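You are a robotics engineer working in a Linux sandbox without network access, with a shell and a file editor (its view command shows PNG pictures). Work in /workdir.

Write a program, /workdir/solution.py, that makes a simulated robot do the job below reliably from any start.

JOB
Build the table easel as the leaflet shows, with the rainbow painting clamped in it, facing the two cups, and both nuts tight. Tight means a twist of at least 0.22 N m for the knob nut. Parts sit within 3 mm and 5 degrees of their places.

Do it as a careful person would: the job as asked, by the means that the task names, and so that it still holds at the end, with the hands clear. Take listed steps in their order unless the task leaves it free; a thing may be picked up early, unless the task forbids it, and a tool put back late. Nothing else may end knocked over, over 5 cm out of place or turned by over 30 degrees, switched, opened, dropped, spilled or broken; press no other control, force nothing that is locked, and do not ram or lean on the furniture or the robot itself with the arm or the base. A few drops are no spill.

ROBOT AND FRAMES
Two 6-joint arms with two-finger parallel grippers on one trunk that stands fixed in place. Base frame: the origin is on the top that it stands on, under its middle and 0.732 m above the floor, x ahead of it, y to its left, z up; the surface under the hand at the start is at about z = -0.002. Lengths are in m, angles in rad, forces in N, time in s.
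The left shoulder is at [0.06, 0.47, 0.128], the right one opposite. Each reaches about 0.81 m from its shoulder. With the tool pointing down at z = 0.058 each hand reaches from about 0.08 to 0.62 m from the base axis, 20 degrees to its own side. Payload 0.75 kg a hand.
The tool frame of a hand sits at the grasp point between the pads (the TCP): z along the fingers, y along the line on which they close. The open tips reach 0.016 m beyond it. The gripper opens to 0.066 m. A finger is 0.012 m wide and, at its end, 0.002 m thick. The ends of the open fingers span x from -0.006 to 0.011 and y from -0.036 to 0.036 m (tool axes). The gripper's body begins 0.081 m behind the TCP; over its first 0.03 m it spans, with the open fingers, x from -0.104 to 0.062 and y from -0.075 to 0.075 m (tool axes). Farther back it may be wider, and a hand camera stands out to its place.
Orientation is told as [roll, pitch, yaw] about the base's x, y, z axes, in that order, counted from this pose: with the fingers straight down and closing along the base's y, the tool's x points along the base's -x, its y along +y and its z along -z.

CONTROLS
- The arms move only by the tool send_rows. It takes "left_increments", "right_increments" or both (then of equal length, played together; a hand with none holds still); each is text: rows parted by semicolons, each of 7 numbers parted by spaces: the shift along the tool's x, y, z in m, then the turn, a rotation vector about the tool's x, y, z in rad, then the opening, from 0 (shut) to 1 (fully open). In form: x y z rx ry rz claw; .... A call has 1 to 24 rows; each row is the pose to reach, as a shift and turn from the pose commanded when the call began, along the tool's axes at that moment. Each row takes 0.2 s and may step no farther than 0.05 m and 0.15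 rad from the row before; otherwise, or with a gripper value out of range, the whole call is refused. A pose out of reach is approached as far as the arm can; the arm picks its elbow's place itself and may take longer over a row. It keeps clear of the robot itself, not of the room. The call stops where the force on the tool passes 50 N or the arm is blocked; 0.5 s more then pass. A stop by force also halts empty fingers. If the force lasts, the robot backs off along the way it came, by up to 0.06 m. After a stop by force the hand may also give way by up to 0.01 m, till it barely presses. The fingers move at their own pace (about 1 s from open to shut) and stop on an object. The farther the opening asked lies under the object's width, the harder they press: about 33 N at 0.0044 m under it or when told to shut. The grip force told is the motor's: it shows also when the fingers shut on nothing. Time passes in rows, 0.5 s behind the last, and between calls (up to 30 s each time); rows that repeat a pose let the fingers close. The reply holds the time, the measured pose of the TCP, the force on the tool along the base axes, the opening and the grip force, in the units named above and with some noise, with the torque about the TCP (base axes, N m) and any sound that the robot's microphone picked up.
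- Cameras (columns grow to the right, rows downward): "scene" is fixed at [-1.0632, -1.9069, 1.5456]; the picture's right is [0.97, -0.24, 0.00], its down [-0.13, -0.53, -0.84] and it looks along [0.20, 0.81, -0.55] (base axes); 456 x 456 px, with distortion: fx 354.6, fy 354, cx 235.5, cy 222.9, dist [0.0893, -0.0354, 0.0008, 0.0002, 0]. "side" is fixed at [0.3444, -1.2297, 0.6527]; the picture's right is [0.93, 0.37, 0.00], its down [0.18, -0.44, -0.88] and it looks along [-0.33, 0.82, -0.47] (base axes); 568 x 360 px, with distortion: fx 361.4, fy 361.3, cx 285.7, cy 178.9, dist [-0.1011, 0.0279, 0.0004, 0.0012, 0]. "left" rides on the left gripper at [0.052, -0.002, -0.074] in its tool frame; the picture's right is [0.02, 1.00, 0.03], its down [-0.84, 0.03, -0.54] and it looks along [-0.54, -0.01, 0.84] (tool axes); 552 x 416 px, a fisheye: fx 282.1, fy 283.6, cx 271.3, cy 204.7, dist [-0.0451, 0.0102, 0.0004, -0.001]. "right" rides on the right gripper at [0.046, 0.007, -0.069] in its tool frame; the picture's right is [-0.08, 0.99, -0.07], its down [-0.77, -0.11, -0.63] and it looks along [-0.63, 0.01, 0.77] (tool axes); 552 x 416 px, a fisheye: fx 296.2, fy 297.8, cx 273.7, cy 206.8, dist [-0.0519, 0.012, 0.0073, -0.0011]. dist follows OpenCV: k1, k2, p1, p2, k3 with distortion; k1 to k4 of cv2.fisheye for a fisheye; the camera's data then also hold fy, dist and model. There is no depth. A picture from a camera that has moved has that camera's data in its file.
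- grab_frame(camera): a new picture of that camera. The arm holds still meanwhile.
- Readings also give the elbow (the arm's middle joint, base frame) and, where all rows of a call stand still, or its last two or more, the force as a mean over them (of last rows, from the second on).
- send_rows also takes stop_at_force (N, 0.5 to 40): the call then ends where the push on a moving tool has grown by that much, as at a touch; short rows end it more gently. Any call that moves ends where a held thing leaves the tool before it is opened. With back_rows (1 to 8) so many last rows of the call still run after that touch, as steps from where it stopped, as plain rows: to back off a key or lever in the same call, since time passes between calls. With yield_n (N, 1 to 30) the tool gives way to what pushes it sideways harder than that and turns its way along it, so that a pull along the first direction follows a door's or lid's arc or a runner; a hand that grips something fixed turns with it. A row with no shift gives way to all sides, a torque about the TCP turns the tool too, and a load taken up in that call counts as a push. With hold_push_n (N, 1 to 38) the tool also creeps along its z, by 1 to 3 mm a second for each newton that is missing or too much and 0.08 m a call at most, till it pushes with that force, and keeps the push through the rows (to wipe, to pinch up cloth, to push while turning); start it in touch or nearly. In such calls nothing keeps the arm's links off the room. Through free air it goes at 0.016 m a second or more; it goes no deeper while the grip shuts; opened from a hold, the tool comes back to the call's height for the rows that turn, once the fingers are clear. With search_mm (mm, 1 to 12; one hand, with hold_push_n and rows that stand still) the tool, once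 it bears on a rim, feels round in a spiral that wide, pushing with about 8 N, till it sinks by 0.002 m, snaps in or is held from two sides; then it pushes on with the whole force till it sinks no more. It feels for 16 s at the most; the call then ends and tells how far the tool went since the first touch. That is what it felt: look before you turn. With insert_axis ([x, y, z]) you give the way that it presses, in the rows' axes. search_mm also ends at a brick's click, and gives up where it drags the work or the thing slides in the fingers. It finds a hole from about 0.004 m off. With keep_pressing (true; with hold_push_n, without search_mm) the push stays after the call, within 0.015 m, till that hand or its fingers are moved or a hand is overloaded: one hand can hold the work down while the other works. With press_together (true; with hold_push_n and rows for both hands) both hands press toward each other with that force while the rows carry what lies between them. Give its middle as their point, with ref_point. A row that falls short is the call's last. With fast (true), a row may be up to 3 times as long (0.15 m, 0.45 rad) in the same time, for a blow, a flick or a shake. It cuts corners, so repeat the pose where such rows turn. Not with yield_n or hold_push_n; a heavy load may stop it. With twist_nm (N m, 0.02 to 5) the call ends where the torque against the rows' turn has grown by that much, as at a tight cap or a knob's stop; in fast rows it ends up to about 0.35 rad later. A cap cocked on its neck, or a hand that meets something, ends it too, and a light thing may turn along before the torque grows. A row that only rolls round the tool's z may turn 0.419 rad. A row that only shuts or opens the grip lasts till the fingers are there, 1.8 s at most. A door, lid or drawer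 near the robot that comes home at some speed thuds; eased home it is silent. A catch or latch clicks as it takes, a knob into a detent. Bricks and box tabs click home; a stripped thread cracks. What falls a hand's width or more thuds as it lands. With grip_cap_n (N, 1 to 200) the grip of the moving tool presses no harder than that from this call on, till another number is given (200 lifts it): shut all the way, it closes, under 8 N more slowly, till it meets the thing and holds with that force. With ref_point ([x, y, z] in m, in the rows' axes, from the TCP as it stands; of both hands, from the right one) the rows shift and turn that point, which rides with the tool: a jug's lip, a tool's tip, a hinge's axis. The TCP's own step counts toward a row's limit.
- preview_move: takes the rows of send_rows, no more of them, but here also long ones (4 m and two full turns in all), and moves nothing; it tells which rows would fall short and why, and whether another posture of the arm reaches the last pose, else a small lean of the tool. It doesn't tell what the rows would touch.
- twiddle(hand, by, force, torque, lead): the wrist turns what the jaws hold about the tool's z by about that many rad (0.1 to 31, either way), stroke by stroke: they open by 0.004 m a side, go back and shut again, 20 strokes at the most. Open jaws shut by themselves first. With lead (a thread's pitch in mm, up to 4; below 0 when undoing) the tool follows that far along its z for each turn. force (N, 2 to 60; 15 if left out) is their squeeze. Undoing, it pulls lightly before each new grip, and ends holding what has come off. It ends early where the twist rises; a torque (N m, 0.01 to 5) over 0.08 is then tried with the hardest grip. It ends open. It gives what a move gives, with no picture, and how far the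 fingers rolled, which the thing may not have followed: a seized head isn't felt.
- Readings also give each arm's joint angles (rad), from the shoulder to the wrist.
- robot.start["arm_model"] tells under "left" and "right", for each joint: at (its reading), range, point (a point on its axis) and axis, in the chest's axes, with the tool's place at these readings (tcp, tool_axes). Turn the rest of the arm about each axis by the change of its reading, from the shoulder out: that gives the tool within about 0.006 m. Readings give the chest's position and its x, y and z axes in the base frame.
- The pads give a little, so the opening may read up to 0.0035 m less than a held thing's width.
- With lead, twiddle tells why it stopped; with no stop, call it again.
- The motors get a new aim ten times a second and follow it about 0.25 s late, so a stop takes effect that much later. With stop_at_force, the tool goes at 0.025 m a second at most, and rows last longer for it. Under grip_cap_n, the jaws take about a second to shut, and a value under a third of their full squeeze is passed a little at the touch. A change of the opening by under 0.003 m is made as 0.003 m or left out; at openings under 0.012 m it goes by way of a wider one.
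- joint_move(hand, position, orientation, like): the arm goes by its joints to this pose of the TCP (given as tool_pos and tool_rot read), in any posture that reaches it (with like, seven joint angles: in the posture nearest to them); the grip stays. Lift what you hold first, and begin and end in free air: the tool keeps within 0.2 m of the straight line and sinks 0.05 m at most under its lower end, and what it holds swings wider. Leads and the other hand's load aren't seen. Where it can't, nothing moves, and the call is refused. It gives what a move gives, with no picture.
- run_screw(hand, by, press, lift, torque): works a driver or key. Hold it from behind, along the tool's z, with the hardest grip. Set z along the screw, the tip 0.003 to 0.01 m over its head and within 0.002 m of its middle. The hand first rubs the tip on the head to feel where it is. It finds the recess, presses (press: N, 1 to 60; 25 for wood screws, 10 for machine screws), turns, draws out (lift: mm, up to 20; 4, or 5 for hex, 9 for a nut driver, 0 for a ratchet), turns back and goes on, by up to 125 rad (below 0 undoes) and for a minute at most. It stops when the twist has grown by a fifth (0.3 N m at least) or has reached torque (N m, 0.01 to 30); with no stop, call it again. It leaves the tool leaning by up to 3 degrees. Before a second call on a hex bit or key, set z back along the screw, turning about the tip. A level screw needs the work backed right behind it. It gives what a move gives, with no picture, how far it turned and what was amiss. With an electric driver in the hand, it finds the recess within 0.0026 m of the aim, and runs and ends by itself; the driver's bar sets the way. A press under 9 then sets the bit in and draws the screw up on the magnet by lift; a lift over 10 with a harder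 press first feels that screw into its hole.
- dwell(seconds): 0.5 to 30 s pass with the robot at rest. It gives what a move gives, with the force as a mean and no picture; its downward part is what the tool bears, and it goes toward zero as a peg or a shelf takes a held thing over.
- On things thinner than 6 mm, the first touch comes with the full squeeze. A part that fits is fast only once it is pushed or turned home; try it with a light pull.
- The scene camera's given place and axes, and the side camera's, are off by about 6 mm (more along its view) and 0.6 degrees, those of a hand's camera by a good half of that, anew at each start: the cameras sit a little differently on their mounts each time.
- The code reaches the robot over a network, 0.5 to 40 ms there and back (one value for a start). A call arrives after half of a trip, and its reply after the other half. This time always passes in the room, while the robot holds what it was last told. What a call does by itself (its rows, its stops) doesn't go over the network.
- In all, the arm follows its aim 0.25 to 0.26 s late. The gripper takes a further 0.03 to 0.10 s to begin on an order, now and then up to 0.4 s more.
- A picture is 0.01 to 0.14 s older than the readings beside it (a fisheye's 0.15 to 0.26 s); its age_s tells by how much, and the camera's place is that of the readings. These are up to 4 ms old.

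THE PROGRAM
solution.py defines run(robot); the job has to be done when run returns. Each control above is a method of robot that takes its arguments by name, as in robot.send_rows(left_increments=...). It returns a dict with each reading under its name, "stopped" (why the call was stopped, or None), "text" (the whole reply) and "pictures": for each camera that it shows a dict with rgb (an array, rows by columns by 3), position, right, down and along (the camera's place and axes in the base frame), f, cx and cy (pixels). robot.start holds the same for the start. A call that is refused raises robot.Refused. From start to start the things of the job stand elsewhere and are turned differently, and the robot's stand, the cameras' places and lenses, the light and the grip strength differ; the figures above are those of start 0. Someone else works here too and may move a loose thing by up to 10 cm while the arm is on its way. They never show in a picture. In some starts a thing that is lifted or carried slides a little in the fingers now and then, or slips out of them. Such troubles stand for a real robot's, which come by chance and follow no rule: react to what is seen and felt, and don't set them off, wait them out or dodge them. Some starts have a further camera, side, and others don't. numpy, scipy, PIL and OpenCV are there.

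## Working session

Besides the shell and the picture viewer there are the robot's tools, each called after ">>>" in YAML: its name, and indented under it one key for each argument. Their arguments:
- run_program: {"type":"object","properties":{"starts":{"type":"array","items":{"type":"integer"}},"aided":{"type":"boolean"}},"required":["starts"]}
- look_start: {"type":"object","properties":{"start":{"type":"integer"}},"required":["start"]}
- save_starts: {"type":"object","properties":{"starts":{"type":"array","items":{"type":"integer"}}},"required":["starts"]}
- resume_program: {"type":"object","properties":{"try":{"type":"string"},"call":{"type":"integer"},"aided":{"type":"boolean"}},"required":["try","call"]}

Start 0 reads:
clock: 0.0
left_tool_pos: [0.2834, 0.2135, 0.2968]
left_tool_rot: [0.017, 0.014, -0.002]
left_contact_force: [0.2, -0.3, 0.0]
left_torque: [0.01, 0.0, 0.01]
left_width: 0.0659
left_grasp_force: 0.1
left_joint angles: [0.853, -0.026, 0.0, 1.372, 0.0, 1.819, 0.852]
left_elbow: [0.0941, 0.4311, 0.4289]
right_tool_pos: [0.28, -0.0631, 0.2574]
right_tool_rot: [-0.019, 0.012, 0.009]
right_contact_force: [0.0, 0.3, 0.8]
right_torque: [-0.04, 0.04, -0.02]
right_width: 0.0659
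right_grasp_force: 0.0
right_joint angles: [1.075, 0.426, 0.0, 0.874, 0.002, 1.866, 1.065]
right_elbow: [0.145, -0.3142, 0.3769]
chest position: [0.0, -0.0001, 0.128]
chest axes: [[1.0, -0.0003, 0.0], [0.0003, 1.0, 0.0], [0.0, 0.0, 1.0]]
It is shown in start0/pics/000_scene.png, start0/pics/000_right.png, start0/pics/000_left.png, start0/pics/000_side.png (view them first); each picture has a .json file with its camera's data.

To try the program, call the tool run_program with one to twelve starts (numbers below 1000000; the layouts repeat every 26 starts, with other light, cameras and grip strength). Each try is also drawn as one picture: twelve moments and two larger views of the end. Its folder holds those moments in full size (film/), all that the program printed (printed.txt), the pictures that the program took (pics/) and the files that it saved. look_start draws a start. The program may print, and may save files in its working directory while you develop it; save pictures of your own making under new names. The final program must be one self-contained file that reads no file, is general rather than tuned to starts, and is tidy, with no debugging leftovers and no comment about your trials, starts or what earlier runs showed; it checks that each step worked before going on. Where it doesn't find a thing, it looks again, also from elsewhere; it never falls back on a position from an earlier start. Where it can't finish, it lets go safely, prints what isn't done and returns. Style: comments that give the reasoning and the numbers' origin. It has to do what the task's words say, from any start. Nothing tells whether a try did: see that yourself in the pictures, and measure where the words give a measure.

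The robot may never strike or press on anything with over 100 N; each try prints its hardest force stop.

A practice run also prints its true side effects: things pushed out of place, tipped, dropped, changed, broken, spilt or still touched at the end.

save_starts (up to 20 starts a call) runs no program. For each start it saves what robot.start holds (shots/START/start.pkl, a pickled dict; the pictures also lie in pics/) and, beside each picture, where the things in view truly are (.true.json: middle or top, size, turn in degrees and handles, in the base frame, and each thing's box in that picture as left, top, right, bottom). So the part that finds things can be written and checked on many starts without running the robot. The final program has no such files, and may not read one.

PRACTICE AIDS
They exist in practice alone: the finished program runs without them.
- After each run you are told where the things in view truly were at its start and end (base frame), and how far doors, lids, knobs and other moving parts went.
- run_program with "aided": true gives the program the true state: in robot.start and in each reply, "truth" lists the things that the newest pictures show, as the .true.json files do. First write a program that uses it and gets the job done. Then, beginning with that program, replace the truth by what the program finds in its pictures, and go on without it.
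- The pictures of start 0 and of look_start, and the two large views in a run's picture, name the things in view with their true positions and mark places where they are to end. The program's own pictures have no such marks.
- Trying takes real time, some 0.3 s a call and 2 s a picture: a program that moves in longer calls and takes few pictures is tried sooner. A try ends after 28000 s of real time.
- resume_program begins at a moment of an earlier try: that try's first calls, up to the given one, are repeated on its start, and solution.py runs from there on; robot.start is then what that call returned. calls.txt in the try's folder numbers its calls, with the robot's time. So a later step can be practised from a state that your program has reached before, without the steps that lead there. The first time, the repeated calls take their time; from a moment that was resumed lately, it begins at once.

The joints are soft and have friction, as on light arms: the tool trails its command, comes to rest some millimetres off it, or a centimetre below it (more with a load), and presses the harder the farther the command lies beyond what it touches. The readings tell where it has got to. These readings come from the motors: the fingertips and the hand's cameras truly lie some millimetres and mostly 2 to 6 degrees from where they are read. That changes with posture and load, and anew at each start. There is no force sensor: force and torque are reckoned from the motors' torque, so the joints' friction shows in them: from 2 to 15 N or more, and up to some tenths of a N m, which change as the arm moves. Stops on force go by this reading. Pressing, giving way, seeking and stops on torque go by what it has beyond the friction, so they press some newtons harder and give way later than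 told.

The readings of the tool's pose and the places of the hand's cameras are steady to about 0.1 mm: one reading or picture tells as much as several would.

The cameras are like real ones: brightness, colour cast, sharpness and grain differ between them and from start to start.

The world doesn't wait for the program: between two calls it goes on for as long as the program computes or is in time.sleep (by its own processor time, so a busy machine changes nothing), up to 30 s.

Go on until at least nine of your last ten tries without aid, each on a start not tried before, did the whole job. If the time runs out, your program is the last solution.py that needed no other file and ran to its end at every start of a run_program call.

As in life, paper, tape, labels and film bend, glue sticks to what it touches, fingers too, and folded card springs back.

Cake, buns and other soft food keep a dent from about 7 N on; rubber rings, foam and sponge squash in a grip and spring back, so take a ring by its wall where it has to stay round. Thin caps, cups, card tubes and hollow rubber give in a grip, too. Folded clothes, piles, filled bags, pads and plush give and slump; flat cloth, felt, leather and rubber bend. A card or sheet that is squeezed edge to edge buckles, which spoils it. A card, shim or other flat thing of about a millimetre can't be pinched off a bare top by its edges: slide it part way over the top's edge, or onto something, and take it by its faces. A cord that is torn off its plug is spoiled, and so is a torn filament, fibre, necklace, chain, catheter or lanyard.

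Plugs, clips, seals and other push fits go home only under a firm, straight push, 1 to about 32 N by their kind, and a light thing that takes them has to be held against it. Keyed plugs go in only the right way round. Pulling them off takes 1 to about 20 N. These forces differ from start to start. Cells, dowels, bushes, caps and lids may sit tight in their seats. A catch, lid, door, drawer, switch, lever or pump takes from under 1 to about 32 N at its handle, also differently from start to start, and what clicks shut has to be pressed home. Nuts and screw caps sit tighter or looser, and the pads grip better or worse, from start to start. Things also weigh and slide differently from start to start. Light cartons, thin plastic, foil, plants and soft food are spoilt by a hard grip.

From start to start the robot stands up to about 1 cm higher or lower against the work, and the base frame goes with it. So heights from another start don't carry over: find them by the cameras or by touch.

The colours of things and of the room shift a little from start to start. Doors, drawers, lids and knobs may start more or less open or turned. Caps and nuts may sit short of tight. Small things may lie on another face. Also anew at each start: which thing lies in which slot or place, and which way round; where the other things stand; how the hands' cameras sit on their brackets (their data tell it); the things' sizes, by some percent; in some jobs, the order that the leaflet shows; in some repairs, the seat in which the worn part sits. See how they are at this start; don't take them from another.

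```bash
cd /workdir; ls -laR . | head -50; cat start0/pics/*.json; nproc; python3 -c "import cv2, scipy, numpy; print(cv2.__version__, scipy.__version__, numpy.__version__)"; pip list 2>/dev/null
```

```text
.:
total 16
drwxr-xr-x  4 agent agent 4096 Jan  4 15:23 .
drwxr-xr-x 22 root  root  4096 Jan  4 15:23 ..
drwxr-xr-x  2 agent agent 4096 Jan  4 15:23 pics
drwxr-xr-x  3 agent agent 4096 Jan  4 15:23 start0

./pics:
total 8
drwxr-xr-x 2 agent agent 4096 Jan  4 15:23 .
drwxr-xr-x 4 agent agent 4096 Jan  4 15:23 ..

./start0:
total 12
drwxr-xr-x 3 agent agent 4096 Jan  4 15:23 .
drwxr-xr-x 4 agent agent 4096 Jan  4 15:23 ..
drwxr-xr-x 2 agent agent 4096 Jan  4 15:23 pics

./start0/pics:
total 1240
drwxr-xr-x 2 agent agent   4096 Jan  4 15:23 .
drwxr-xr-x 3 agent agent   4096 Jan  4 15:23 ..
-rw-r--r-- 1 agent agent    274 Jan  1  1970 000_left.json
-rw-r--r-- 1 agent agent 333598 Jan  1  1970 000_left.png
-rw-r--r-- 1 agent agent    276 Jan  1  1970 000_right.json
-rw-r--r-- 1 agent agent 312217 Jan  1  1970 000_right.png
-rw-r--r-- 1 agent agent    278 Jan  1  1970 000_scene.json
-rw-r--r-- 1 agent agent 300708 Jan  1  1970 000_scene.png
-rw-r--r-- 1 agent agent    275 Jan  1  1970 000_side.json
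-rw-r--r-- 1 agent agent 288685 Jan  1  1970 000_side.png
{"position": [0.2316, 0.2103, 0.3719], "right": [-0.0201, 0.9997, -0.0094], "down": [0.8507, 0.0221, 0.5252], "along": [0.5253, 0.0026, -0.851], "f": 282.1, "cx": 271.3, "cy": 204.7, "fy": 283.6, "dist": [-0.0451, 0.0102, 0.0004, -0.001], "model": "fisheye", "age_s": 0.213}{"position": [0.2345, -0.0564, 0.3268], "right": [0.0743, 0.9957, 0.0545], "down": [0.7789, -0.0921, 0.6203], "along": [0.6227, -0.0035, -0.7825], "f": 296.2, "cx": 273.7, "cy": 206.8, "fy": 297.8, "dist": [-0.0519, 0.012, 0.0073, -0.0011], "model": "fisheye", "age_s": 0.227}{"position": [-1.0632, -1.9069, 1.5456], "right": [0.9708, -0.2397, 0.0], "down": [-0.1309, -0.5302, -0.8377], "along": [0.2008, 0.8133, -0.5461], "f": 354.6, "cx": 235.5, "cy": 222.9, "fy": 354.0, "dist": [0.0893, -0.0354, 0.0008, 0.0002, 0], "model": "radial", "age_s": 0.076}{"position": [0.3444, -1.2297, 0.6527], "right": [0.9285, 0.3713, 0.0], "down": [0.1756, -0.439, -0.8812], "along": [-0.3272, 0.8182, -0.4728], "f": 361.4, "cx": 285.7, "cy": 178.9, "fy": 361.3, "dist": [-0.1011, 0.0279, 0.0004, 0.0012, 0], "model": "radial", "age_s": 0.066}2
4.12.0 1.16.1 2.3.5
```

View /workdir/start0/pics/000_scene.png

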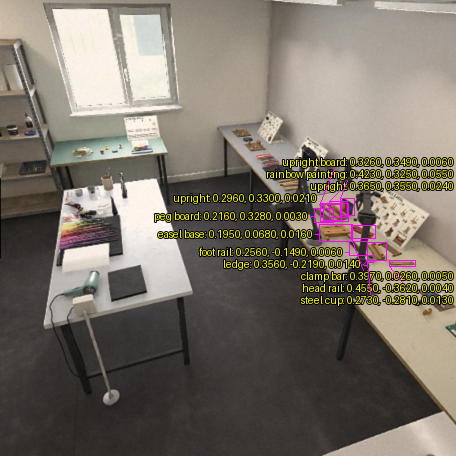

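View /workdir/start0/pics/000_right.png

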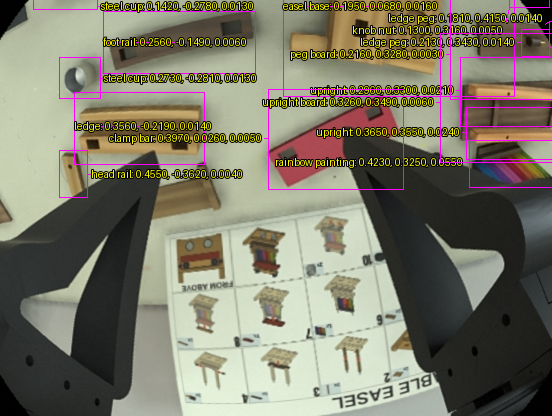

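View /workdir/start0/pics/000_left.png

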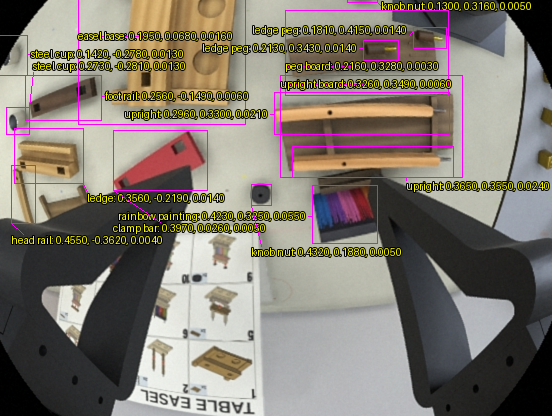

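View /workdir/start0/pics/000_side.png

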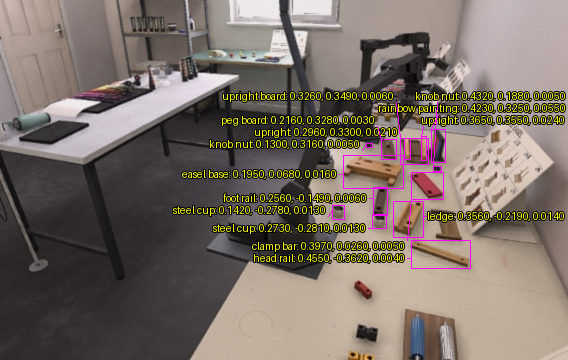

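>>> save_starts:
  starts: [0,1,2,3,4,5,6,7,8,9,10,11,12]

```text
shots/0: start.pkl, pics/000_scene.true.json, pics/000_right.true.json, pics/000_left.true.json, pics/000_side.true.json
shots/1: start.pkl, pics/000_scene.true.json, pics/000_right.true.json, pics/000_left.true.json, pics/000_side.true.json
shots/2: start.pkl, pics/000_scene.true.json, pics/000_right.true.json, pics/000_left.true.json, pics/000_side.true.json
shots/3: start.pkl, pics/000_scene.true.json, pics/000_right.true.json, pics/000_left.true.json, pics/000_side.true.json
shots/4: start.pkl, pics/000_scene.true.json, pics/000_right.true.json, pics/000_left.true.json, pics/000_side.true.json
shots/5: start.pkl, pics/000_scene.true.json, pics/000_right.true.json, pics/000_left.true.json, pics/000_side.true.json
shots/6: start.pkl, pics/000_scene.true.json, pics/000_right.true.json, pics/000_left.true.json, pics/000_side.true.json
shots/7: start.pkl, pics/000_scene.true.json, pics/000_right.true.json, pics/000_left.true.json, pics/000_side.true.json
shots/8: start.pkl, pics/000_scene.true.json, pics/000_right.true.json, pics/000_left.true.json, pics/000_side.true.json
shots/9: start.pkl, pics/000_scene.true.json, pics/000_right.true.json, pics/000_left.true.json, pics/000_side.true.json
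shots/10: start.pkl, pics/000_scene.true.json, pics/000_right.true.json, pics/000_left.true.json, pics/000_side.true.json
shots/11: start.pkl, pics/000_scene.true.json, pics/000_right.true.json, pics/000_left.true.json, pics/000_side.true.json
shots/12: start.pkl, pics/000_scene.true.json, pics/000_right.true.json, pics/000_left.true.json, pics/000_side.true.json
```

```bash
cd /workdir; ls shots/0/pics; cat shots/0/pics/000_left.true.json; echo; cat shots/0/pics/000_side.true.json; echo; python3 -c "
import pickle
s=pickle.load(open('shots/0/start.pkl','rb'))
for k,v in s.items():
    if k!='pictures': print(k,':',v)
print({k:{a:(b if a!='rgb' else b.shape) for a,b in v.items()} for k,v in s['pictures'].items()})
"; python3 --version; which gcc g++ cc; free -g
```

```text
000_left.json
000_left.png
000_left.true.json
000_right.json
000_right.png
000_right.true.json
000_scene.json
000_scene.png
000_scene.true.json
000_side.json
000_side.png
000_side.true.json
{"time_s": 0.0, "things": [{"name": "easel base", "centre": [0.195, 0.068, 0.016], "size": [0.194, 0.177, 0.035], "yaw": 174.0, "tilt": 0, "foot_top_z": [-0.002, 0.033], "box": [78, -48, 245, 124]}, {"name": "upright", "centre": [0.296, 0.33, 0.021], "size": [0.019, 0.014, 0.246], "yaw": -78.0, "tilt": 92, "foot_top_z": [0.006, 0.036], "box": [274, 92, 449, 134]}, {"name": "upright", "centre": [0.365, 0.355, 0.024], "size": [0.019, 0.014, 0.246], "yaw": -175.0, "tilt": 90, "foot_top_z": [0.014, 0.033], "box": [292, 146, 453, 177]}, {"name": "ledge peg", "centre": [0.181, 0.415, 0.014], "size": [0.016, 0.016, 0.042], "yaw": -175.0, "tilt": 90, "foot_top_z": [0.004, 0.023], "box": [413, 27, 446, 48]}, {"name": "ledge peg", "centre": [0.213, 0.343, 0.014], "size": [0.016, 0.016, 0.042], "yaw": -169.0, "tilt": 90, "foot_top_z":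 [0.004, 0.023], "box": [363, 40, 398, 60]}, {"name": "foot rail", "centre": [0.256, -0.149, 0.006], "size": [0.163, 0.031, 0.016], "yaw": 94.0, "tilt": 0, "foot_top_z": [-0.002, 0.014], "box": [25, 75, 101, 120]}, {"name": "ledge", "centre": [0.356, -0.219, 0.014], "size": [0.163, 0.052, 0.031], "yaw": -99.0, "tilt": 0, "foot_top_z": [-0.002, 0.029], "box": [14, 128, 83, 183]}, {"name": "rainbow painting", "centre": [0.423, 0.325, 0.055], "size": [0.123, 0.016, 0.099], "yaw": -75.0, "tilt": 0, "foot_top_z": [0.006, 0.105], "box": [312, 185, 377, 243]}, {"name": "clamp bar", "centre": [0.397, 0.026, 0.005], "size": [0.163, 0.052, 0.021], "yaw": 118.0, "tilt": 11, "foot_top_z": [-0.01, 0.02], "box": [113, 130, 207, 190]}, {"name": "head rail", "centre": [0.455, -0.362, 0.004], "size": [0.155, 0.025, 0.012], "yaw": -11.0, "tilt": 0, "foot_top_z": [-0.002, 0.01], "box": [11, 165, 35, 223]}, {"name": "steel cup", "centre": [0.273, -0.281, 0.013], "size": [0.035, 0.035, 0.029], "yaw": -54.0, "tilt": 0, "foot_top_z": [-0.002, 0.027], "box": [6, 107, 29, 134]}, {"name": "steel cup", "centre": [0.142, -0.278, 0.013], "size": [0.035, 0.035, 0.029], "yaw": 0.0, "tilt": 0, "foot_top_z": [-0.002, 0.027], "box": [-5, 35, 27, 75]}, {"name": "knob nut", "centre": [0.13, 0.316, 0.005], "size": [0.03, 0.03, 0.014], "yaw": -62.0, "tilt": 0, "foot_top_z": [-0.002, 0.012], "box": [347, -25, 377, 2]}, {"name": "knob nut", "centre": [0.432, 0.188, 0.005], "size": [0.03, 0.03, 0.014], "yaw": -137.0, "tilt": 0, "foot_top_z": [-0.002, 0.012], "box": [251, 184, 271, 205]}, {"name": "peg board", "centre": [0.216, 0.328, 0.003], "size": [0.209, 0.052, 0.01], "yaw": -79.0, "tilt": 0, "foot_top_z": [-0.002, 0.008], "box": [285, 10, 448, 95]}, {"name": "upright board", "centre": [0.326, 0.349, 0.006],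 "size": [0.264, 0.087, 0.016], "yaw": -78.0, "tilt": 0, "foot_top_z": [-0.002, 0.014], "box": [280, 75, 462, 177]}]}
{"time_s": 0.0, "things": [{"name": "easel base", "centre": [0.195, 0.068, 0.016], "size": [0.194, 0.177, 0.035], "yaw": 174.0, "tilt": 0, "foot_top_z": [-0.002, 0.033], "box": [343, 155, 403, 188]}, {"name": "upright", "centre": [0.296, 0.33, 0.021], "size": [0.019, 0.014, 0.246], "yaw": -78.0, "tilt": 92, "foot_top_z": [0.006, 0.036], "box": [404, 138, 410, 159]}, {"name": "upright", "centre": [0.365, 0.355, 0.024], "size": [0.019, 0.014, 0.246], "yaw": -175.0, "tilt": 90, "foot_top_z": [0.014, 0.033], "box": [421, 136, 426, 160]}, {"name": "ledge peg", "centre": [0.181, 0.415, 0.014], "size": [0.016, 0.016, 0.042], "yaw": -175.0, "tilt": 90, "foot_top_z": [0.004, 0.023]}, {"name": "ledge peg", "centre": [0.213, 0.343, 0.014], "size": [0.016, 0.016, 0.042], "yaw": -169.0, "tilt": 90, "foot_top_z": [0.004, 0.023]}, {"name": "foot rail", "centre": [0.256, -0.149, 0.006], "size": [0.163, 0.031, 0.016], "yaw": 94.0, "tilt": 0, "foot_top_z": [-0.002, 0.014], "box": [373, 187, 387, 215]}, {"name": "ledge", "centre": [0.356, -0.219, 0.014], "size": [0.163, 0.052, 0.031], "yaw": -99.0, "tilt": 0, "foot_top_z": [-0.002, 0.029], "box": [393, 201, 423, 237]}, {"name": "rainbow painting", "centre": [0.423, 0.325, 0.055], "size": [0.123, 0.016, 0.099], "yaw": -75.0, "tilt": 0, "foot_top_z": [0.006, 0.105], "box": [431, 129, 445, 162]}, {"name": "clamp bar", "centre": [0.397, 0.026, 0.005], "size": [0.163, 0.052, 0.021], "yaw": 118.0, "tilt": 11, "foot_top_z": [-0.01, 0.02], "box": [411, 172, 443, 199]}, {"name": "head rail", "centre": [0.455, -0.362, 0.004], "size": [0.155, 0.025, 0.012], "yaw": -11.0, "tilt": 0, "foot_top_z": [-0.002, 0.01], "box": [411, 240, 470,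 268]}, {"name": "steel cup", "centre": [0.273, -0.281, 0.013], "size": [0.035, 0.035, 0.029], "yaw": -54.0, "tilt": 0, "foot_top_z": [-0.002, 0.027], "box": [372, 214, 386, 228]}, {"name": "steel cup", "centre": [0.142, -0.278, 0.013], "size": [0.035, 0.035, 0.029], "yaw": 0.0, "tilt": 0, "foot_top_z": [-0.002, 0.027], "box": [332, 205, 344, 219]}, {"name": "knob nut", "centre": [0.13, 0.316, 0.005], "size": [0.03, 0.03, 0.014], "yaw": -62.0, "tilt": 0, "foot_top_z": [-0.002, 0.012], "box": [366, 143, 372, 147]}, {"name": "knob nut", "centre": [0.432, 0.188, 0.005], "size": [0.03, 0.03, 0.014], "yaw": -137.0, "tilt": 0, "foot_top_z": [-0.002, 0.012], "box": [433, 166, 441, 171]}, {"name": "peg board", "centre": [0.216, 0.328, 0.003], "size": [0.209, 0.052, 0.01], "yaw": -79.0, "tilt": 0, "foot_top_z": [-0.002, 0.008], "box": [381, 139, 396, 159]}, {"name": "upright board", "centre": [0.326, 0.349, 0.006], "size": [0.264, 0.087, 0.016], "yaw": -78.0, "tilt": 0, "foot_top_z": [-0.002, 0.014], "box": [400, 138, 428, 164]}]}
stopped : None
text : clock: 0.0
left_tool_pos: [0.2834, 0.2135, 0.2968]
left_tool_rot: [0.017, 0.014, -0.002]
left_contact_force: [0.2, -0.3, 0.0]
left_torque: [0.01, 0.0, 0.01]
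left_width: 0.0659
left_grasp_force: 0.1
left_joint angles: [0.853, -0.026, 0.0, 1.372, 0.0, 1.819, 0.852]
left_elbow: [0.0941, 0.4311, 0.4289]
right_tool_pos: [0.28, -0.0631, 0.2574]
right_tool_rot: [-0.019, 0.012, 0.009]
right_contact_force: [0.0, 0.3, 0.8]
right_torque: [-0.04, 0.04, -0.02]
right_width: 0.0659
right_grasp_force: 0.0
right_joint angles: [1.075, 0.426, 0.0, 0.874, 0.002, 1.866, 1.065]
right_elbow: [0.145, -0.3142, 0.3769]
chest position: [0.0, -0.0001, 0.128]
chest axes: [[1.0, -0.0003, 0.0], [0.0003, 1.0, 0.0], [0.0, 0.0, 1.0]]
clock : 0.0
left_tool_pos : [0.2834, 0.2135, 0.2968]
left_tool_rot : [0.017, 0.014, -0.002]
left_contact_force : [0.2, -0.3, 0.0]
left_torque : [0.01, 0.0, 0.01]
left_width : 0.0659
left_grasp_force : 0.1
left_joint angles : [0.853, -0.026, 0.0, 1.372, 0.0, 1.819, 0.852]
left_elbow : [0.0941, 0.4311, 0.4289]
right_tool_pos : [0.28, -0.0631, 0.2574]
right_tool_rot : [-0.019, 0.012, 0.009]
right_contact_force : [0.0, 0.3, 0.8]
right_torque : [-0.04, 0.04, -0.02]
right_width : 0.0659
right_grasp_force : 0.0
right_joint angles : [1.075, 0.426, 0.0, 0.874, 0.002, 1.866, 1.065]
right_elbow : [0.145, -0.3142, 0.3769]
chest position : [0.0, -0.0001, 0.128]
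chest axes : [[1.0, -0.0003, 0.0], [0.0003, 1.0, 0.0], [0.0, 0.0, 1.0]]
arm_model : {'left': {'at': [0.85416, -0.02601, 0.0, 1.37165, -0.00052, 1.81828, 0.85155], 'range': [[-3.05433, 3.05433], [-1.81514, 1.22173], [0.0, 0.0], [0.03491, 3.10669], [-3.05433, 3.05433], [-1.8326, 2.19911], [-3.05433, 3.05433]], 'point': [[0.06, 0.47, -0.048], [0.06, 0.47, 0.0], [0.06, 0.47, 0.0], [0.094, 0.431, 0.3015], [0.2221, 0.284, 0.3461], [0.2861, 0.2105, 0.3684], [0.2846, 0.2123, 0.2637]], 'axis': [[0.0, 0.0, -1.0], [0.754, 0.6569, 0.0], [0.0, 0.0, 0.0], [0.754, 0.6569, 0.0], [-0.6403, 0.735, -0.2232], [0.7539, 0.6569, 0.0004], [0.0144, -0.0172, 0.9997]], 'slides': [False, False, False, False, False, False, False], 'tcp': [0.2833, 0.2139, 0.1687], 'tool_axes': [[-0.9999, 0.0016, 0.0137], [0.0019, 0.9999, 0.0172], [-0.0136, 0.0172, -0.9998]]}, 'right': {'at': [1.07442, 0.42534, 0.0, 0.87424, 0.00227, 1.86541, 1.06535], 'range': [[-3.05433, 3.05433], [-1.81514, 1.22173], [0.0, 0.0], [0.03491, 3.10669], [-3.05433, 3.05433], [-1.8326, 2.19911], [-3.05433, 3.05433]], 'point': [[0.06, -0.47, -0.048], [0.06, -0.47, 0.0], [0.06, -0.47, 0.0], [0.1448, -0.3135, 0.2487], [0.2366, -0.1441, 0.3023], [0.2825, -0.0593, 0.3291], [0.2811, -0.0614, 0.2244]], 'axis': [[0.0, 0.0, 1.0], [-0.8793, 0.4763, 0.0], [0.0, 0.0, 0.0], [-0.8793, 0.4763, 0.0], [0.4589, 0.8471, 0.2679], [-0.8796, 0.4758, 0.0021], [-0.0129, -0.0195, -0.9997]], 'slides': [False, False, False, False, False, False, False], 'tcp': [0.2799, -0.0632, 0.1294], 'tool_axes': [[-0.9999, -0.0086, 0.0123], [-0.0089, 0.9998, -0.0194], [-0.0122, -0.0195, -0.9997]]}}
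{'scene': {'position': array([-1.0632, -1.9069,  1.5456]), 'right': array([ 0.9708, -0.2397,  0.    ]), 'down': array([-0.1309, -0.5302, -0.8377]), 'along': array([ 0.2008,  0.8133, -0.5461]), 'f': 354.6, 'cx': 235.5, 'cy': 222.9, 'fy': 354.0, 'dist': array([ 0.0893, -0.0354,  0.0008,  0.0002,  0.    ]), 'model': 'radial', 'age_s': 0.076, 'rgb': (456, 456, 3)}, 'right': {'position': array([ 0.2345, -0.0564,  0.3268]), 'right': array([0.0743, 0.9957, 0.0545]), 'down': array([ 0.7789, -0.0921,  0.6203]), 'along': array([ 0.6227, -0.0035, -0.7825]), 'f': 296.2, 'cx': 273.7, 'cy': 206.8, 'fy': 297.8, 'dist': array([-0.0519,  0.012 ,  0.0073, -0.0011]), 'model': 'fisheye', 'age_s': 0.227, 'rgb': (416, 552, 3)}, 'left': {'position': array([0.2316, 0.2103, 0.3719]), 'right': array([-0.0201,  0.9997, -0.0094]), 'down': array([0.8507, 0.0221, 0.5252]), 'along': array([ 0.5253,  0.0026, -0.851 ]), 'f': 282.1, 'cx': 271.3, 'cy': 204.7, 'fy': 283.6, 'dist': array([-0.0451,  0.0102,  0.0004, -0.001 ]), 'model': 'fisheye', 'age_s': 0.213, 'rgb': (416, 552, 3)}, 'side': {'position': array([ 0.3444, -1.2297,  0.6527]), 'right': array([0.9285, 0.3713, 0.    ]), 'down': array([ 0.1756, -0.439 , -0.8812]), 'along': array([-0.3272,  0.8182, -0.4728]), 'f': 361.4, 'cx': 285.7, 'cy': 178.9, 'fy': 361.3, 'dist': array([-0.1011,  0.0279,  0.0004,  0.0012,  0.    ]), 'model': 'radial', 'age_s': 0.066, 'rgb': (360, 568, 3)}}
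Python 3.13.15
               total        used        free      shared  buff/cache   available
Mem:               3           0           3           0           0           3
Swap:              0           0           0which: no gcc in (/usr/local/sbin:/usr/local/bin:/usr/sbin:/usr/bin:/sbin:/bin)
which: no g++ in (/usr/local/sbin:/usr/local/bin:/usr/sbin:/usr/bin:/sbin:/bin)
which: no cc in (/usr/local/sbin:/usr/local/bin:/usr/sbin:/usr/bin:/sbin:/bin)
```

>>> save_starts:
  starts: [13,14,15,16,17,18,19,20,21,22,23,24,25]

```text
shots/13: start.pkl, pics/000_scene.true.json, pics/000_right.true.json, pics/000_left.true.json, pics/000_side.true.json
shots/14: start.pkl, pics/000_scene.true.json, pics/000_right.true.json, pics/000_left.true.json, pics/000_side.true.json
shots/15: start.pkl, pics/000_scene.true.json, pics/000_right.true.json, pics/000_left.true.json, pics/000_side.true.json
shots/16: start.pkl, pics/000_scene.true.json, pics/000_right.true.json, pics/000_left.true.json, pics/000_side.true.json
shots/17: start.pkl, pics/000_scene.true.json, pics/000_right.true.json, pics/000_left.true.json, pics/000_side.true.json
shots/18: start.pkl, pics/000_scene.true.json, pics/000_right.true.json, pics/000_left.true.json, pics/000_side.true.json
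shots/19: start.pkl, pics/000_scene.true.json, pics/000_right.true.json, pics/000_left.true.json, pics/000_side.true.json
shots/20: start.pkl, pics/000_scene.true.json, pics/000_right.true.json, pics/000_left.true.json, pics/000_side.true.json
shots/21: start.pkl, pics/000_scene.true.json, pics/000_right.true.json, pics/000_left.true.json, pics/000_side.true.json
shots/22: start.pkl, pics/000_scene.true.json, pics/000_right.true.json, pics/000_left.true.json, pics/000_side.true.json
shots/23: start.pkl, pics/000_scene.true.json, pics/000_right.true.json, pics/000_left.true.json, pics/000_side.true.json
shots/24: start.pkl, pics/000_scene.true.json, pics/000_right.true.json, pics/000_left.true.json, pics/000_side.true.json
shots/25: start.pkl, pics/000_scene.true.json, pics/000_right.true.json, pics/000_left.true.json, pics/000_side.true.json
```

```bash
cd /workdir; mkdir -p tmp tools; cat > tools/truth.py <<'E'
import json,glob
def truth(s):
    out=[]
    for f in sorted(glob.glob(f'/workdir/shots/{s}/pics/*.true.json')):
        for t in json.load(open(f))['things']:
            if not any(o['name']==t['name'] and o.get('centre')==t.get('centre') for o in out): out.append(t)
    return out
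if __name__=='__main__':
    import numpy as np,cv2,pickle
    ims=[]
    for s in range(26):
        im=np.full((330,560,3),255,np.uint8)
        P=lambda x,y:(int(280-y*450),int(310-x*450))
        for t in truth(s):
            c=t['centre'];sz=t['size'];a=np.radians(t['yaw'])
            col={'easel base':(0,120,200),'clamp bar':(0,0,255),'ledge':(0,160,0),'foot rail':(80,80,80),'head rail':(255,0,0),'rainbow painting':(255,0,255)}.get(t['name'],(0,0,0))
            if t['name'] in('steel cup','knob nut'):
                cv2.circle(im,P(*c[:2]),int(sz[0]*225),col,1 if 'cup' in t['name'] else -1);continue
            pts=[P(c[0]+np.cos(a)*i*sz[0]/2-np.sin(a)*j*sz[1]/2,c[1]+np.sin(a)*i*sz[0]/2+np.cos(a)*j*sz[1]/2) for i,j in((1,1),(1,-1),(-1,-1),(-1,1))]
            cv2.polylines(im,[np.array(pts)],True,col,1,cv2.LINE_AA)
            if t['name']=='easel base': cv2.line(im,P(*c[:2]),P(c[0]+.1*np.cos(a),c[1]+.1*np.sin(a)),col)
        for y in(.47,-.47): cv2.circle(im,P(.06,y),20,(200,200,0),1)
        cv2.putText(im,str(s),(5,20),0,.7,(0,0,0),2); cv2.rectangle(im,(0,0),(559,329),(0,0,0))
        ims.append(im)
    ims+=[ims[0]*0]*2
    cv2.imwrite('/workdir/tmp/lay1.png',np.vstack([np.hstack(ims[i:i+3]) for i in range(0,15,3)]))
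    cv2.imwrite('/workdir/tmp/lay2.png',np.vstack([np.hstack(ims[i:i+3]) for i in range(15,27,3)]))
E
python3 tools/truth.py; cd tools; python3 -c "
from truth import *
import collections,pickle
d=collections.defaultdict(list)
for s in range(26):
    for t in truth(s): d[t['name']].append((s,t))
for k,v in d.items():
    print(k,len(v))
    if k in('easel base','rainbow painting','ledge','clamp bar'):
        for s,t in v: print('  ',s,t['centre'],t['size'],t['yaw'],t['tilt'],t['foot_top_z'])
"
```

```text
easel base 26
   0 [0.195, 0.068, 0.016] [0.194, 0.177, 0.035] 174.0 0 [-0.002, 0.033]
   1 [0.353, 0.258, 0.016] [0.194, 0.177, 0.035] 82.0 0 [-0.001, 0.034]
   2 [0.37, 0.01, 0.013] [0.207, 0.188, 0.037] -99.0 0 [-0.005, 0.032]
   3 [0.276, 0.017, 0.01] [0.206, 0.188, 0.037] 73.0 0 [-0.008, 0.029]
   4 [0.373, 0.023, 0.015] [0.21, 0.191, 0.038] -90.0 0 [-0.004, 0.034]
   5 [0.355, 0.044, 0.012] [0.201, 0.183, 0.036] -79.0 0 [-0.006, 0.03]
   6 [0.409, 0.114, 0.012] [0.212, 0.193, 0.038] -91.0 0 [-0.007, 0.031]
   7 [0.382, 0.087, 0.013] [0.185, 0.169, 0.033] -103.0 0 [-0.004, 0.029]
   8 [0.38, 0.09, 0.014] [0.189, 0.172, 0.034] -99.0 0 [-0.003, 0.031]
   9 [0.289, 0.021, 0.012] [0.203, 0.185, 0.037] 108.0 0 [-0.007, 0.03]
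   10 [0.233, -0.053, 0.013] [0.19, 0.172, 0.034] -171.0 0 [-0.004, 0.03]
   11 [0.379, 0.199, 0.011] [0.193, 0.176, 0.035] -152.0 0 [-0.007, 0.028]
   12 [0.413, 0.028, 0.011] [0.187, 0.17, 0.034] -72.0 0 [-0.006, 0.027]
   13 [0.135, 0.178, 0.015] [0.188, 0.171, 0.034] -1.0 0 [-0.002, 0.032]
   14 [0.394, -0.031, 0.013] [0.192, 0.175, 0.035] -99.0 0 [-0.004, 0.031]
   15 [0.232, -0.012, 0.011] [0.209, 0.19, 0.038] -86.0 0 [-0.008, 0.029]
   16 [0.388, 0.031, 0.018] [0.199, 0.181, 0.036] -84.0 0 [0.0, 0.036]
   17 [0.363, 0.074, 0.014] [0.2, 0.182, 0.036] -4.0 0 [-0.004, 0.032]
   18 [0.345, 0.114, 0.016] [0.19, 0.173, 0.034] -86.0 0 [-0.002, 0.033]
   19 [0.381, 0.011, 0.012] [0.209, 0.19, 0.038] -87.0 0 [-0.007, 0.031]
   20 [0.328, 0.06, 0.015] [0.197, 0.179, 0.035] -67.0 0 [-0.003, 0.033]
   21 [0.324, 0.024, 0.012] [0.201, 0.183, 0.036] 11.0 0 [-0.006, 0.03]
   22 [0.362, 0.02, 0.012] [0.207, 0.188, 0.037] -89.0 0 [-0.006, 0.031]
   23 [0.392, 0.029, 0.015] [0.198, 0.18, 0.036] -86.0 0 [-0.003, 0.032]
   24 [0.407, -0.08, 0.011] [0.189, 0.172, 0.034] -4.0 0 [-0.006, 0.028]
   25 [0.343, 0.079, 0.012] [0.204, 0.186, 0.037] -84.0 0 [-0.006, 0.03]
upright 52
ledge peg 50
foot rail 26
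ledge 26
   0 [0.356, -0.219, 0.014] [0.163, 0.052, 0.031] -99.0 0 [-0.002, 0.029]
   1 [0.464, -0.21, 0.014] [0.163, 0.052, 0.031] 164.0 0 [-0.001, 0.03]
   2 [0.071, -0.221, 0.011] [0.174, 0.056, 0.033] -91.0 0 [-0.005, 0.028]
   3 [0.203, 0.31, 0.008] [0.173, 0.056, 0.033] -86.0 0 [-0.008, 0.025]
   4 [0.342, -0.207, 0.013] [0.177, 0.057, 0.034] -94.0 0 [-0.004, 0.03]
   5 [0.295, -0.189, 0.01] [0.169, 0.054, 0.032] -83.0 0 [-0.006, 0.026]
   6 [0.225, -0.212, 0.01] [0.178, 0.057, 0.034] 169.0 0 [-0.007, 0.027]
   7 [0.077, -0.284, 0.011] [0.156, 0.05, 0.03] 157.0 0 [-0.004, 0.025]
   8 [0.248, 0.387, 0.012] [0.159, 0.051, 0.03] 59.0 0 [-0.003, 0.027]
   9 [0.305, -0.208, 0.01] [0.17, 0.055, 0.032] -84.0 0 [-0.007, 0.026]
   10 [0.34, -0.255, 0.011] [0.159, 0.051, 0.03] -94.0 0 [-0.004, 0.027]
   11 [0.253, 0.492, 0.009] [0.162, 0.052, 0.031] -80.0 0 [-0.007, 0.024]
   12 [0.333, -0.429, 0.009] [0.157, 0.05, 0.03] -131.0 0 [-0.006, 0.024]
   13 [0.175, -0.262, 0.013] [0.158, 0.051, 0.03] -31.0 0 [-0.002, 0.028]
   14 [0.309, -0.245, 0.011] [0.161, 0.052, 0.031] -90.0 0 [-0.004, 0.027]
   15 [0.258, -0.302, 0.009] [0.175, 0.056, 0.033] -110.0 0 [-0.008, 0.025]
   16 [0.143, -0.086, 0.016] [0.167, 0.054, 0.032] -95.0 0 [0.0, 0.032]
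   17 [0.278, -0.195, 0.012] [0.168, 0.054, 0.032] -174.0 0 [-0.004, 0.028]
   18 [0.189, -0.307, 0.014] [0.16, 0.051, 0.03] -11.0 0 [-0.002, 0.029]
   19 [0.196, 0.279, 0.01] [0.176, 0.056, 0.033] 97.0 0 [-0.007, 0.027]
   20 [0.302, -0.235, 0.013] [0.165, 0.053, 0.031] -92.0 0 [-0.003, 0.029]
   21 [0.291, -0.214, 0.01] [0.169, 0.054, 0.032] -83.0 0 [-0.006, 0.026]
   22 [0.365, -0.233, 0.01] [0.174, 0.056, 0.033] -83.0 0 [-0.006, 0.027]
   23 [0.341, -0.209, 0.013] [0.166, 0.053, 0.032] -83.0 0 [-0.003, 0.028]
   24 [0.324, -0.342, 0.009] [0.159, 0.051, 0.03] -96.0 0 [-0.006, 0.024]
   25 [0.34, -0.206, 0.01] [0.171, 0.055, 0.033] -83.0 0 [-0.006, 0.026]
rainbow painting 26
   0 [0.423, 0.325, 0.055] [0.123, 0.016, 0.099] -75.0 0 [0.006, 0.105]
   1 [0.473, 0.512, 0.056] [0.123, 0.016, 0.099] -64.0 0 [0.007, 0.106]
   2 [0.463, 0.281, 0.056] [0.131, 0.017, 0.105] -94.0 0 [0.003, 0.108]
   3 [0.424, 0.254, 0.053] [0.131, 0.016, 0.105] 85.0 0 [0.0, 0.105]
   4 [0.525, 0.28, 0.058] [0.134, 0.017, 0.107] 106.0 0 [0.005, 0.112]
   5 [0.495, 0.315, 0.054] [0.128, 0.016, 0.102] 82.0 0 [0.002, 0.105]
   6 [0.505, 0.334, 0.055] [0.134, 0.017, 0.108] 87.0 0 [0.001, 0.109]
   7 [0.619, 0.255, 0.043] [0.118, 0.015, 0.094] -89.0 0 [-0.004, 0.09]
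   8 [0.507, 0.268, 0.009] [0.12, 0.015, 0.096] -80.0 86 [-0.003, 0.021]
   9 [0.446, 0.331, 0.053] [0.129, 0.016, 0.103] 97.0 0 [0.001, 0.105]
   10 [0.413, 0.213, 0.009] [0.12, 0.015, 0.097] -87.0 85 [-0.004, 0.022]
   11 [0.496, 0.487, 0.043] [0.122, 0.015, 0.098] -114.0 0 [-0.007, 0.092]
   12 [0.482, 0.321, 0.049] [0.119, 0.015, 0.095] -111.0 0 [0.001, 0.097]
   13 [0.5, 0.341, 0.046] [0.119, 0.015, 0.096] -74.0 0 [-0.002, 0.094]
   14 [0.518, 0.248, 0.053] [0.122, 0.015, 0.098] -107.0 0 [0.004, 0.102]
   15 [0.463, 0.213, 0.053] [0.132, 0.017, 0.106] 91.0 0 [0.0, 0.107]
   16 [0.475, 0.331, 0.059] [0.127, 0.016, 0.102] -83.0 0 [0.008, 0.109]
   17 [0.529, 0.336, 0.055] [0.127, 0.016, 0.102] 87.0 0 [0.004, 0.106]
   18 [0.479, 0.379, 0.055] [0.121, 0.015, 0.097] -100.0 0 [0.006, 0.103]
   19 [0.473, 0.232, 0.055] [0.133, 0.017, 0.107] 91.0 0 [0.001, 0.108]
   20 [0.459, 0.259, 0.005] [0.125, 0.016, 0.1] -67.0 90 [-0.003, 0.013]
   21 [0.416, 0.294, 0.053] [0.128, 0.016, 0.103] 115.0 0 [0.002, 0.104]
   22 [0.54, 0.3, 0.055] [0.131, 0.017, 0.105] 81.0 0 [0.002, 0.107]
   23 [0.503, 0.274, 0.055] [0.126, 0.016, 0.101] -114.0 0 [0.005, 0.106]
   24 [0.573, 0.137, 0.05] [0.12, 0.015, 0.097] -79.0 0 [0.002, 0.098]
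   25 [0.488, 0.282, 0.054] [0.129, 0.016, 0.104] 57.0 0 [0.002, 0.106]
clamp bar 26
   0 [0.397, 0.026, 0.005] [0.163, 0.052, 0.021] 118.0 11 [-0.01, 0.02]
   1 [0.403, -0.024, 0.012] [0.163, 0.052, 0.021] -108.0 0 [0.001, 0.023]
   2 [0.418, -0.214, 0.008] [0.174, 0.056, 0.023] -94.0 0 [-0.003, 0.019]
   3 [0.358, -0.219, 0.006] [0.173, 0.056, 0.023] -105.0 0 [-0.005, 0.017]
   4 [0.423, -0.198, 0.01] [0.177, 0.057, 0.023] -88.0 0 [-0.002, 0.021]
   5 [0.417, -0.158, 0.007] [0.169, 0.054, 0.022] -81.0 3 [-0.008, 0.023]
   6 [0.44, -0.105, 0.007] [0.178, 0.057, 0.023] -97.0 0 [-0.004, 0.019]
   7 [0.2, -0.111, 0.002] [0.156, 0.05, 0.02] 88.0 11 [-0.012, 0.017]
   8 [0.315, -0.451, 0.004] [0.159, 0.051, 0.021] -154.0 11 [-0.011, 0.019]
   9 [0.455, -0.233, 0.007] [0.17, 0.055, 0.022] -99.0 0 [-0.004, 0.019]
   10 [0.454, -0.272, 0.008] [0.159, 0.051, 0.021] -84.0 3 [-0.007, 0.024]
   11 [0.203, -0.038, 0.0] [0.162, 0.052, 0.021] 36.0 11 [-0.015, 0.015]
   12 [0.669, -0.312, 0.0] [0.157, 0.05, 0.021] 106.0 11 [-0.015, 0.015]
   13 [0.338, -0.054, 0.009] [0.158, 0.051, 0.021] -77.0 7 [-0.011, 0.029]
   14 [0.39, -0.244, 0.009] [0.161, 0.052, 0.021] -93.0 4 [-0.007, 0.025]
   15 [0.086, -0.277, -0.001] [0.175, 0.056, 0.023] 133.0 11 [-0.017, 0.016]
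   16 [0.42, -0.172, 0.013] [0.167, 0.054, 0.022] -89.0 0 [0.002, 0.024]
   17 [0.448, -0.162, 0.009] [0.168, 0.054, 0.022] -81.0 0 [-0.002, 0.02]
   18 [0.38, -0.137, 0.011] [0.16, 0.051, 0.021] -74.0 4 [-0.005, 0.027]
   19 [0.425, -0.254, 0.007] [0.176, 0.056, 0.023] -74.0 0 [-0.004, 0.019]
   20 [0.383, -0.237, 0.012] [0.165, 0.053, 0.022] -86.0 0 [0.001, 0.023]
   21 [0.389, -0.195, 0.008] [0.169, 0.054, 0.022] -82.0 0 [-0.003, 0.019]
   22 [0.44, -0.238, 0.007] [0.174, 0.056, 0.023] -85.0 0 [-0.004, 0.019]
   23 [0.458, -0.173, 0.011] [0.166, 0.053, 0.022] -90.0 0 [0.0, 0.022]
   24 [0.427, -0.307, 0.007] [0.159, 0.051, 0.021] -112.0 0 [-0.003, 0.017]
   25 [0.547, -0.278, 0.001] [0.171, 0.055, 0.022] -169.0 11 [-0.015, 0.017]
head rail 26
steel cup 52
knob nut 50
peg board 13
upright board 9
clamp rest 18
leaflet 9
slotted block 4
top block 1
top roller 1
drive roller 1
```

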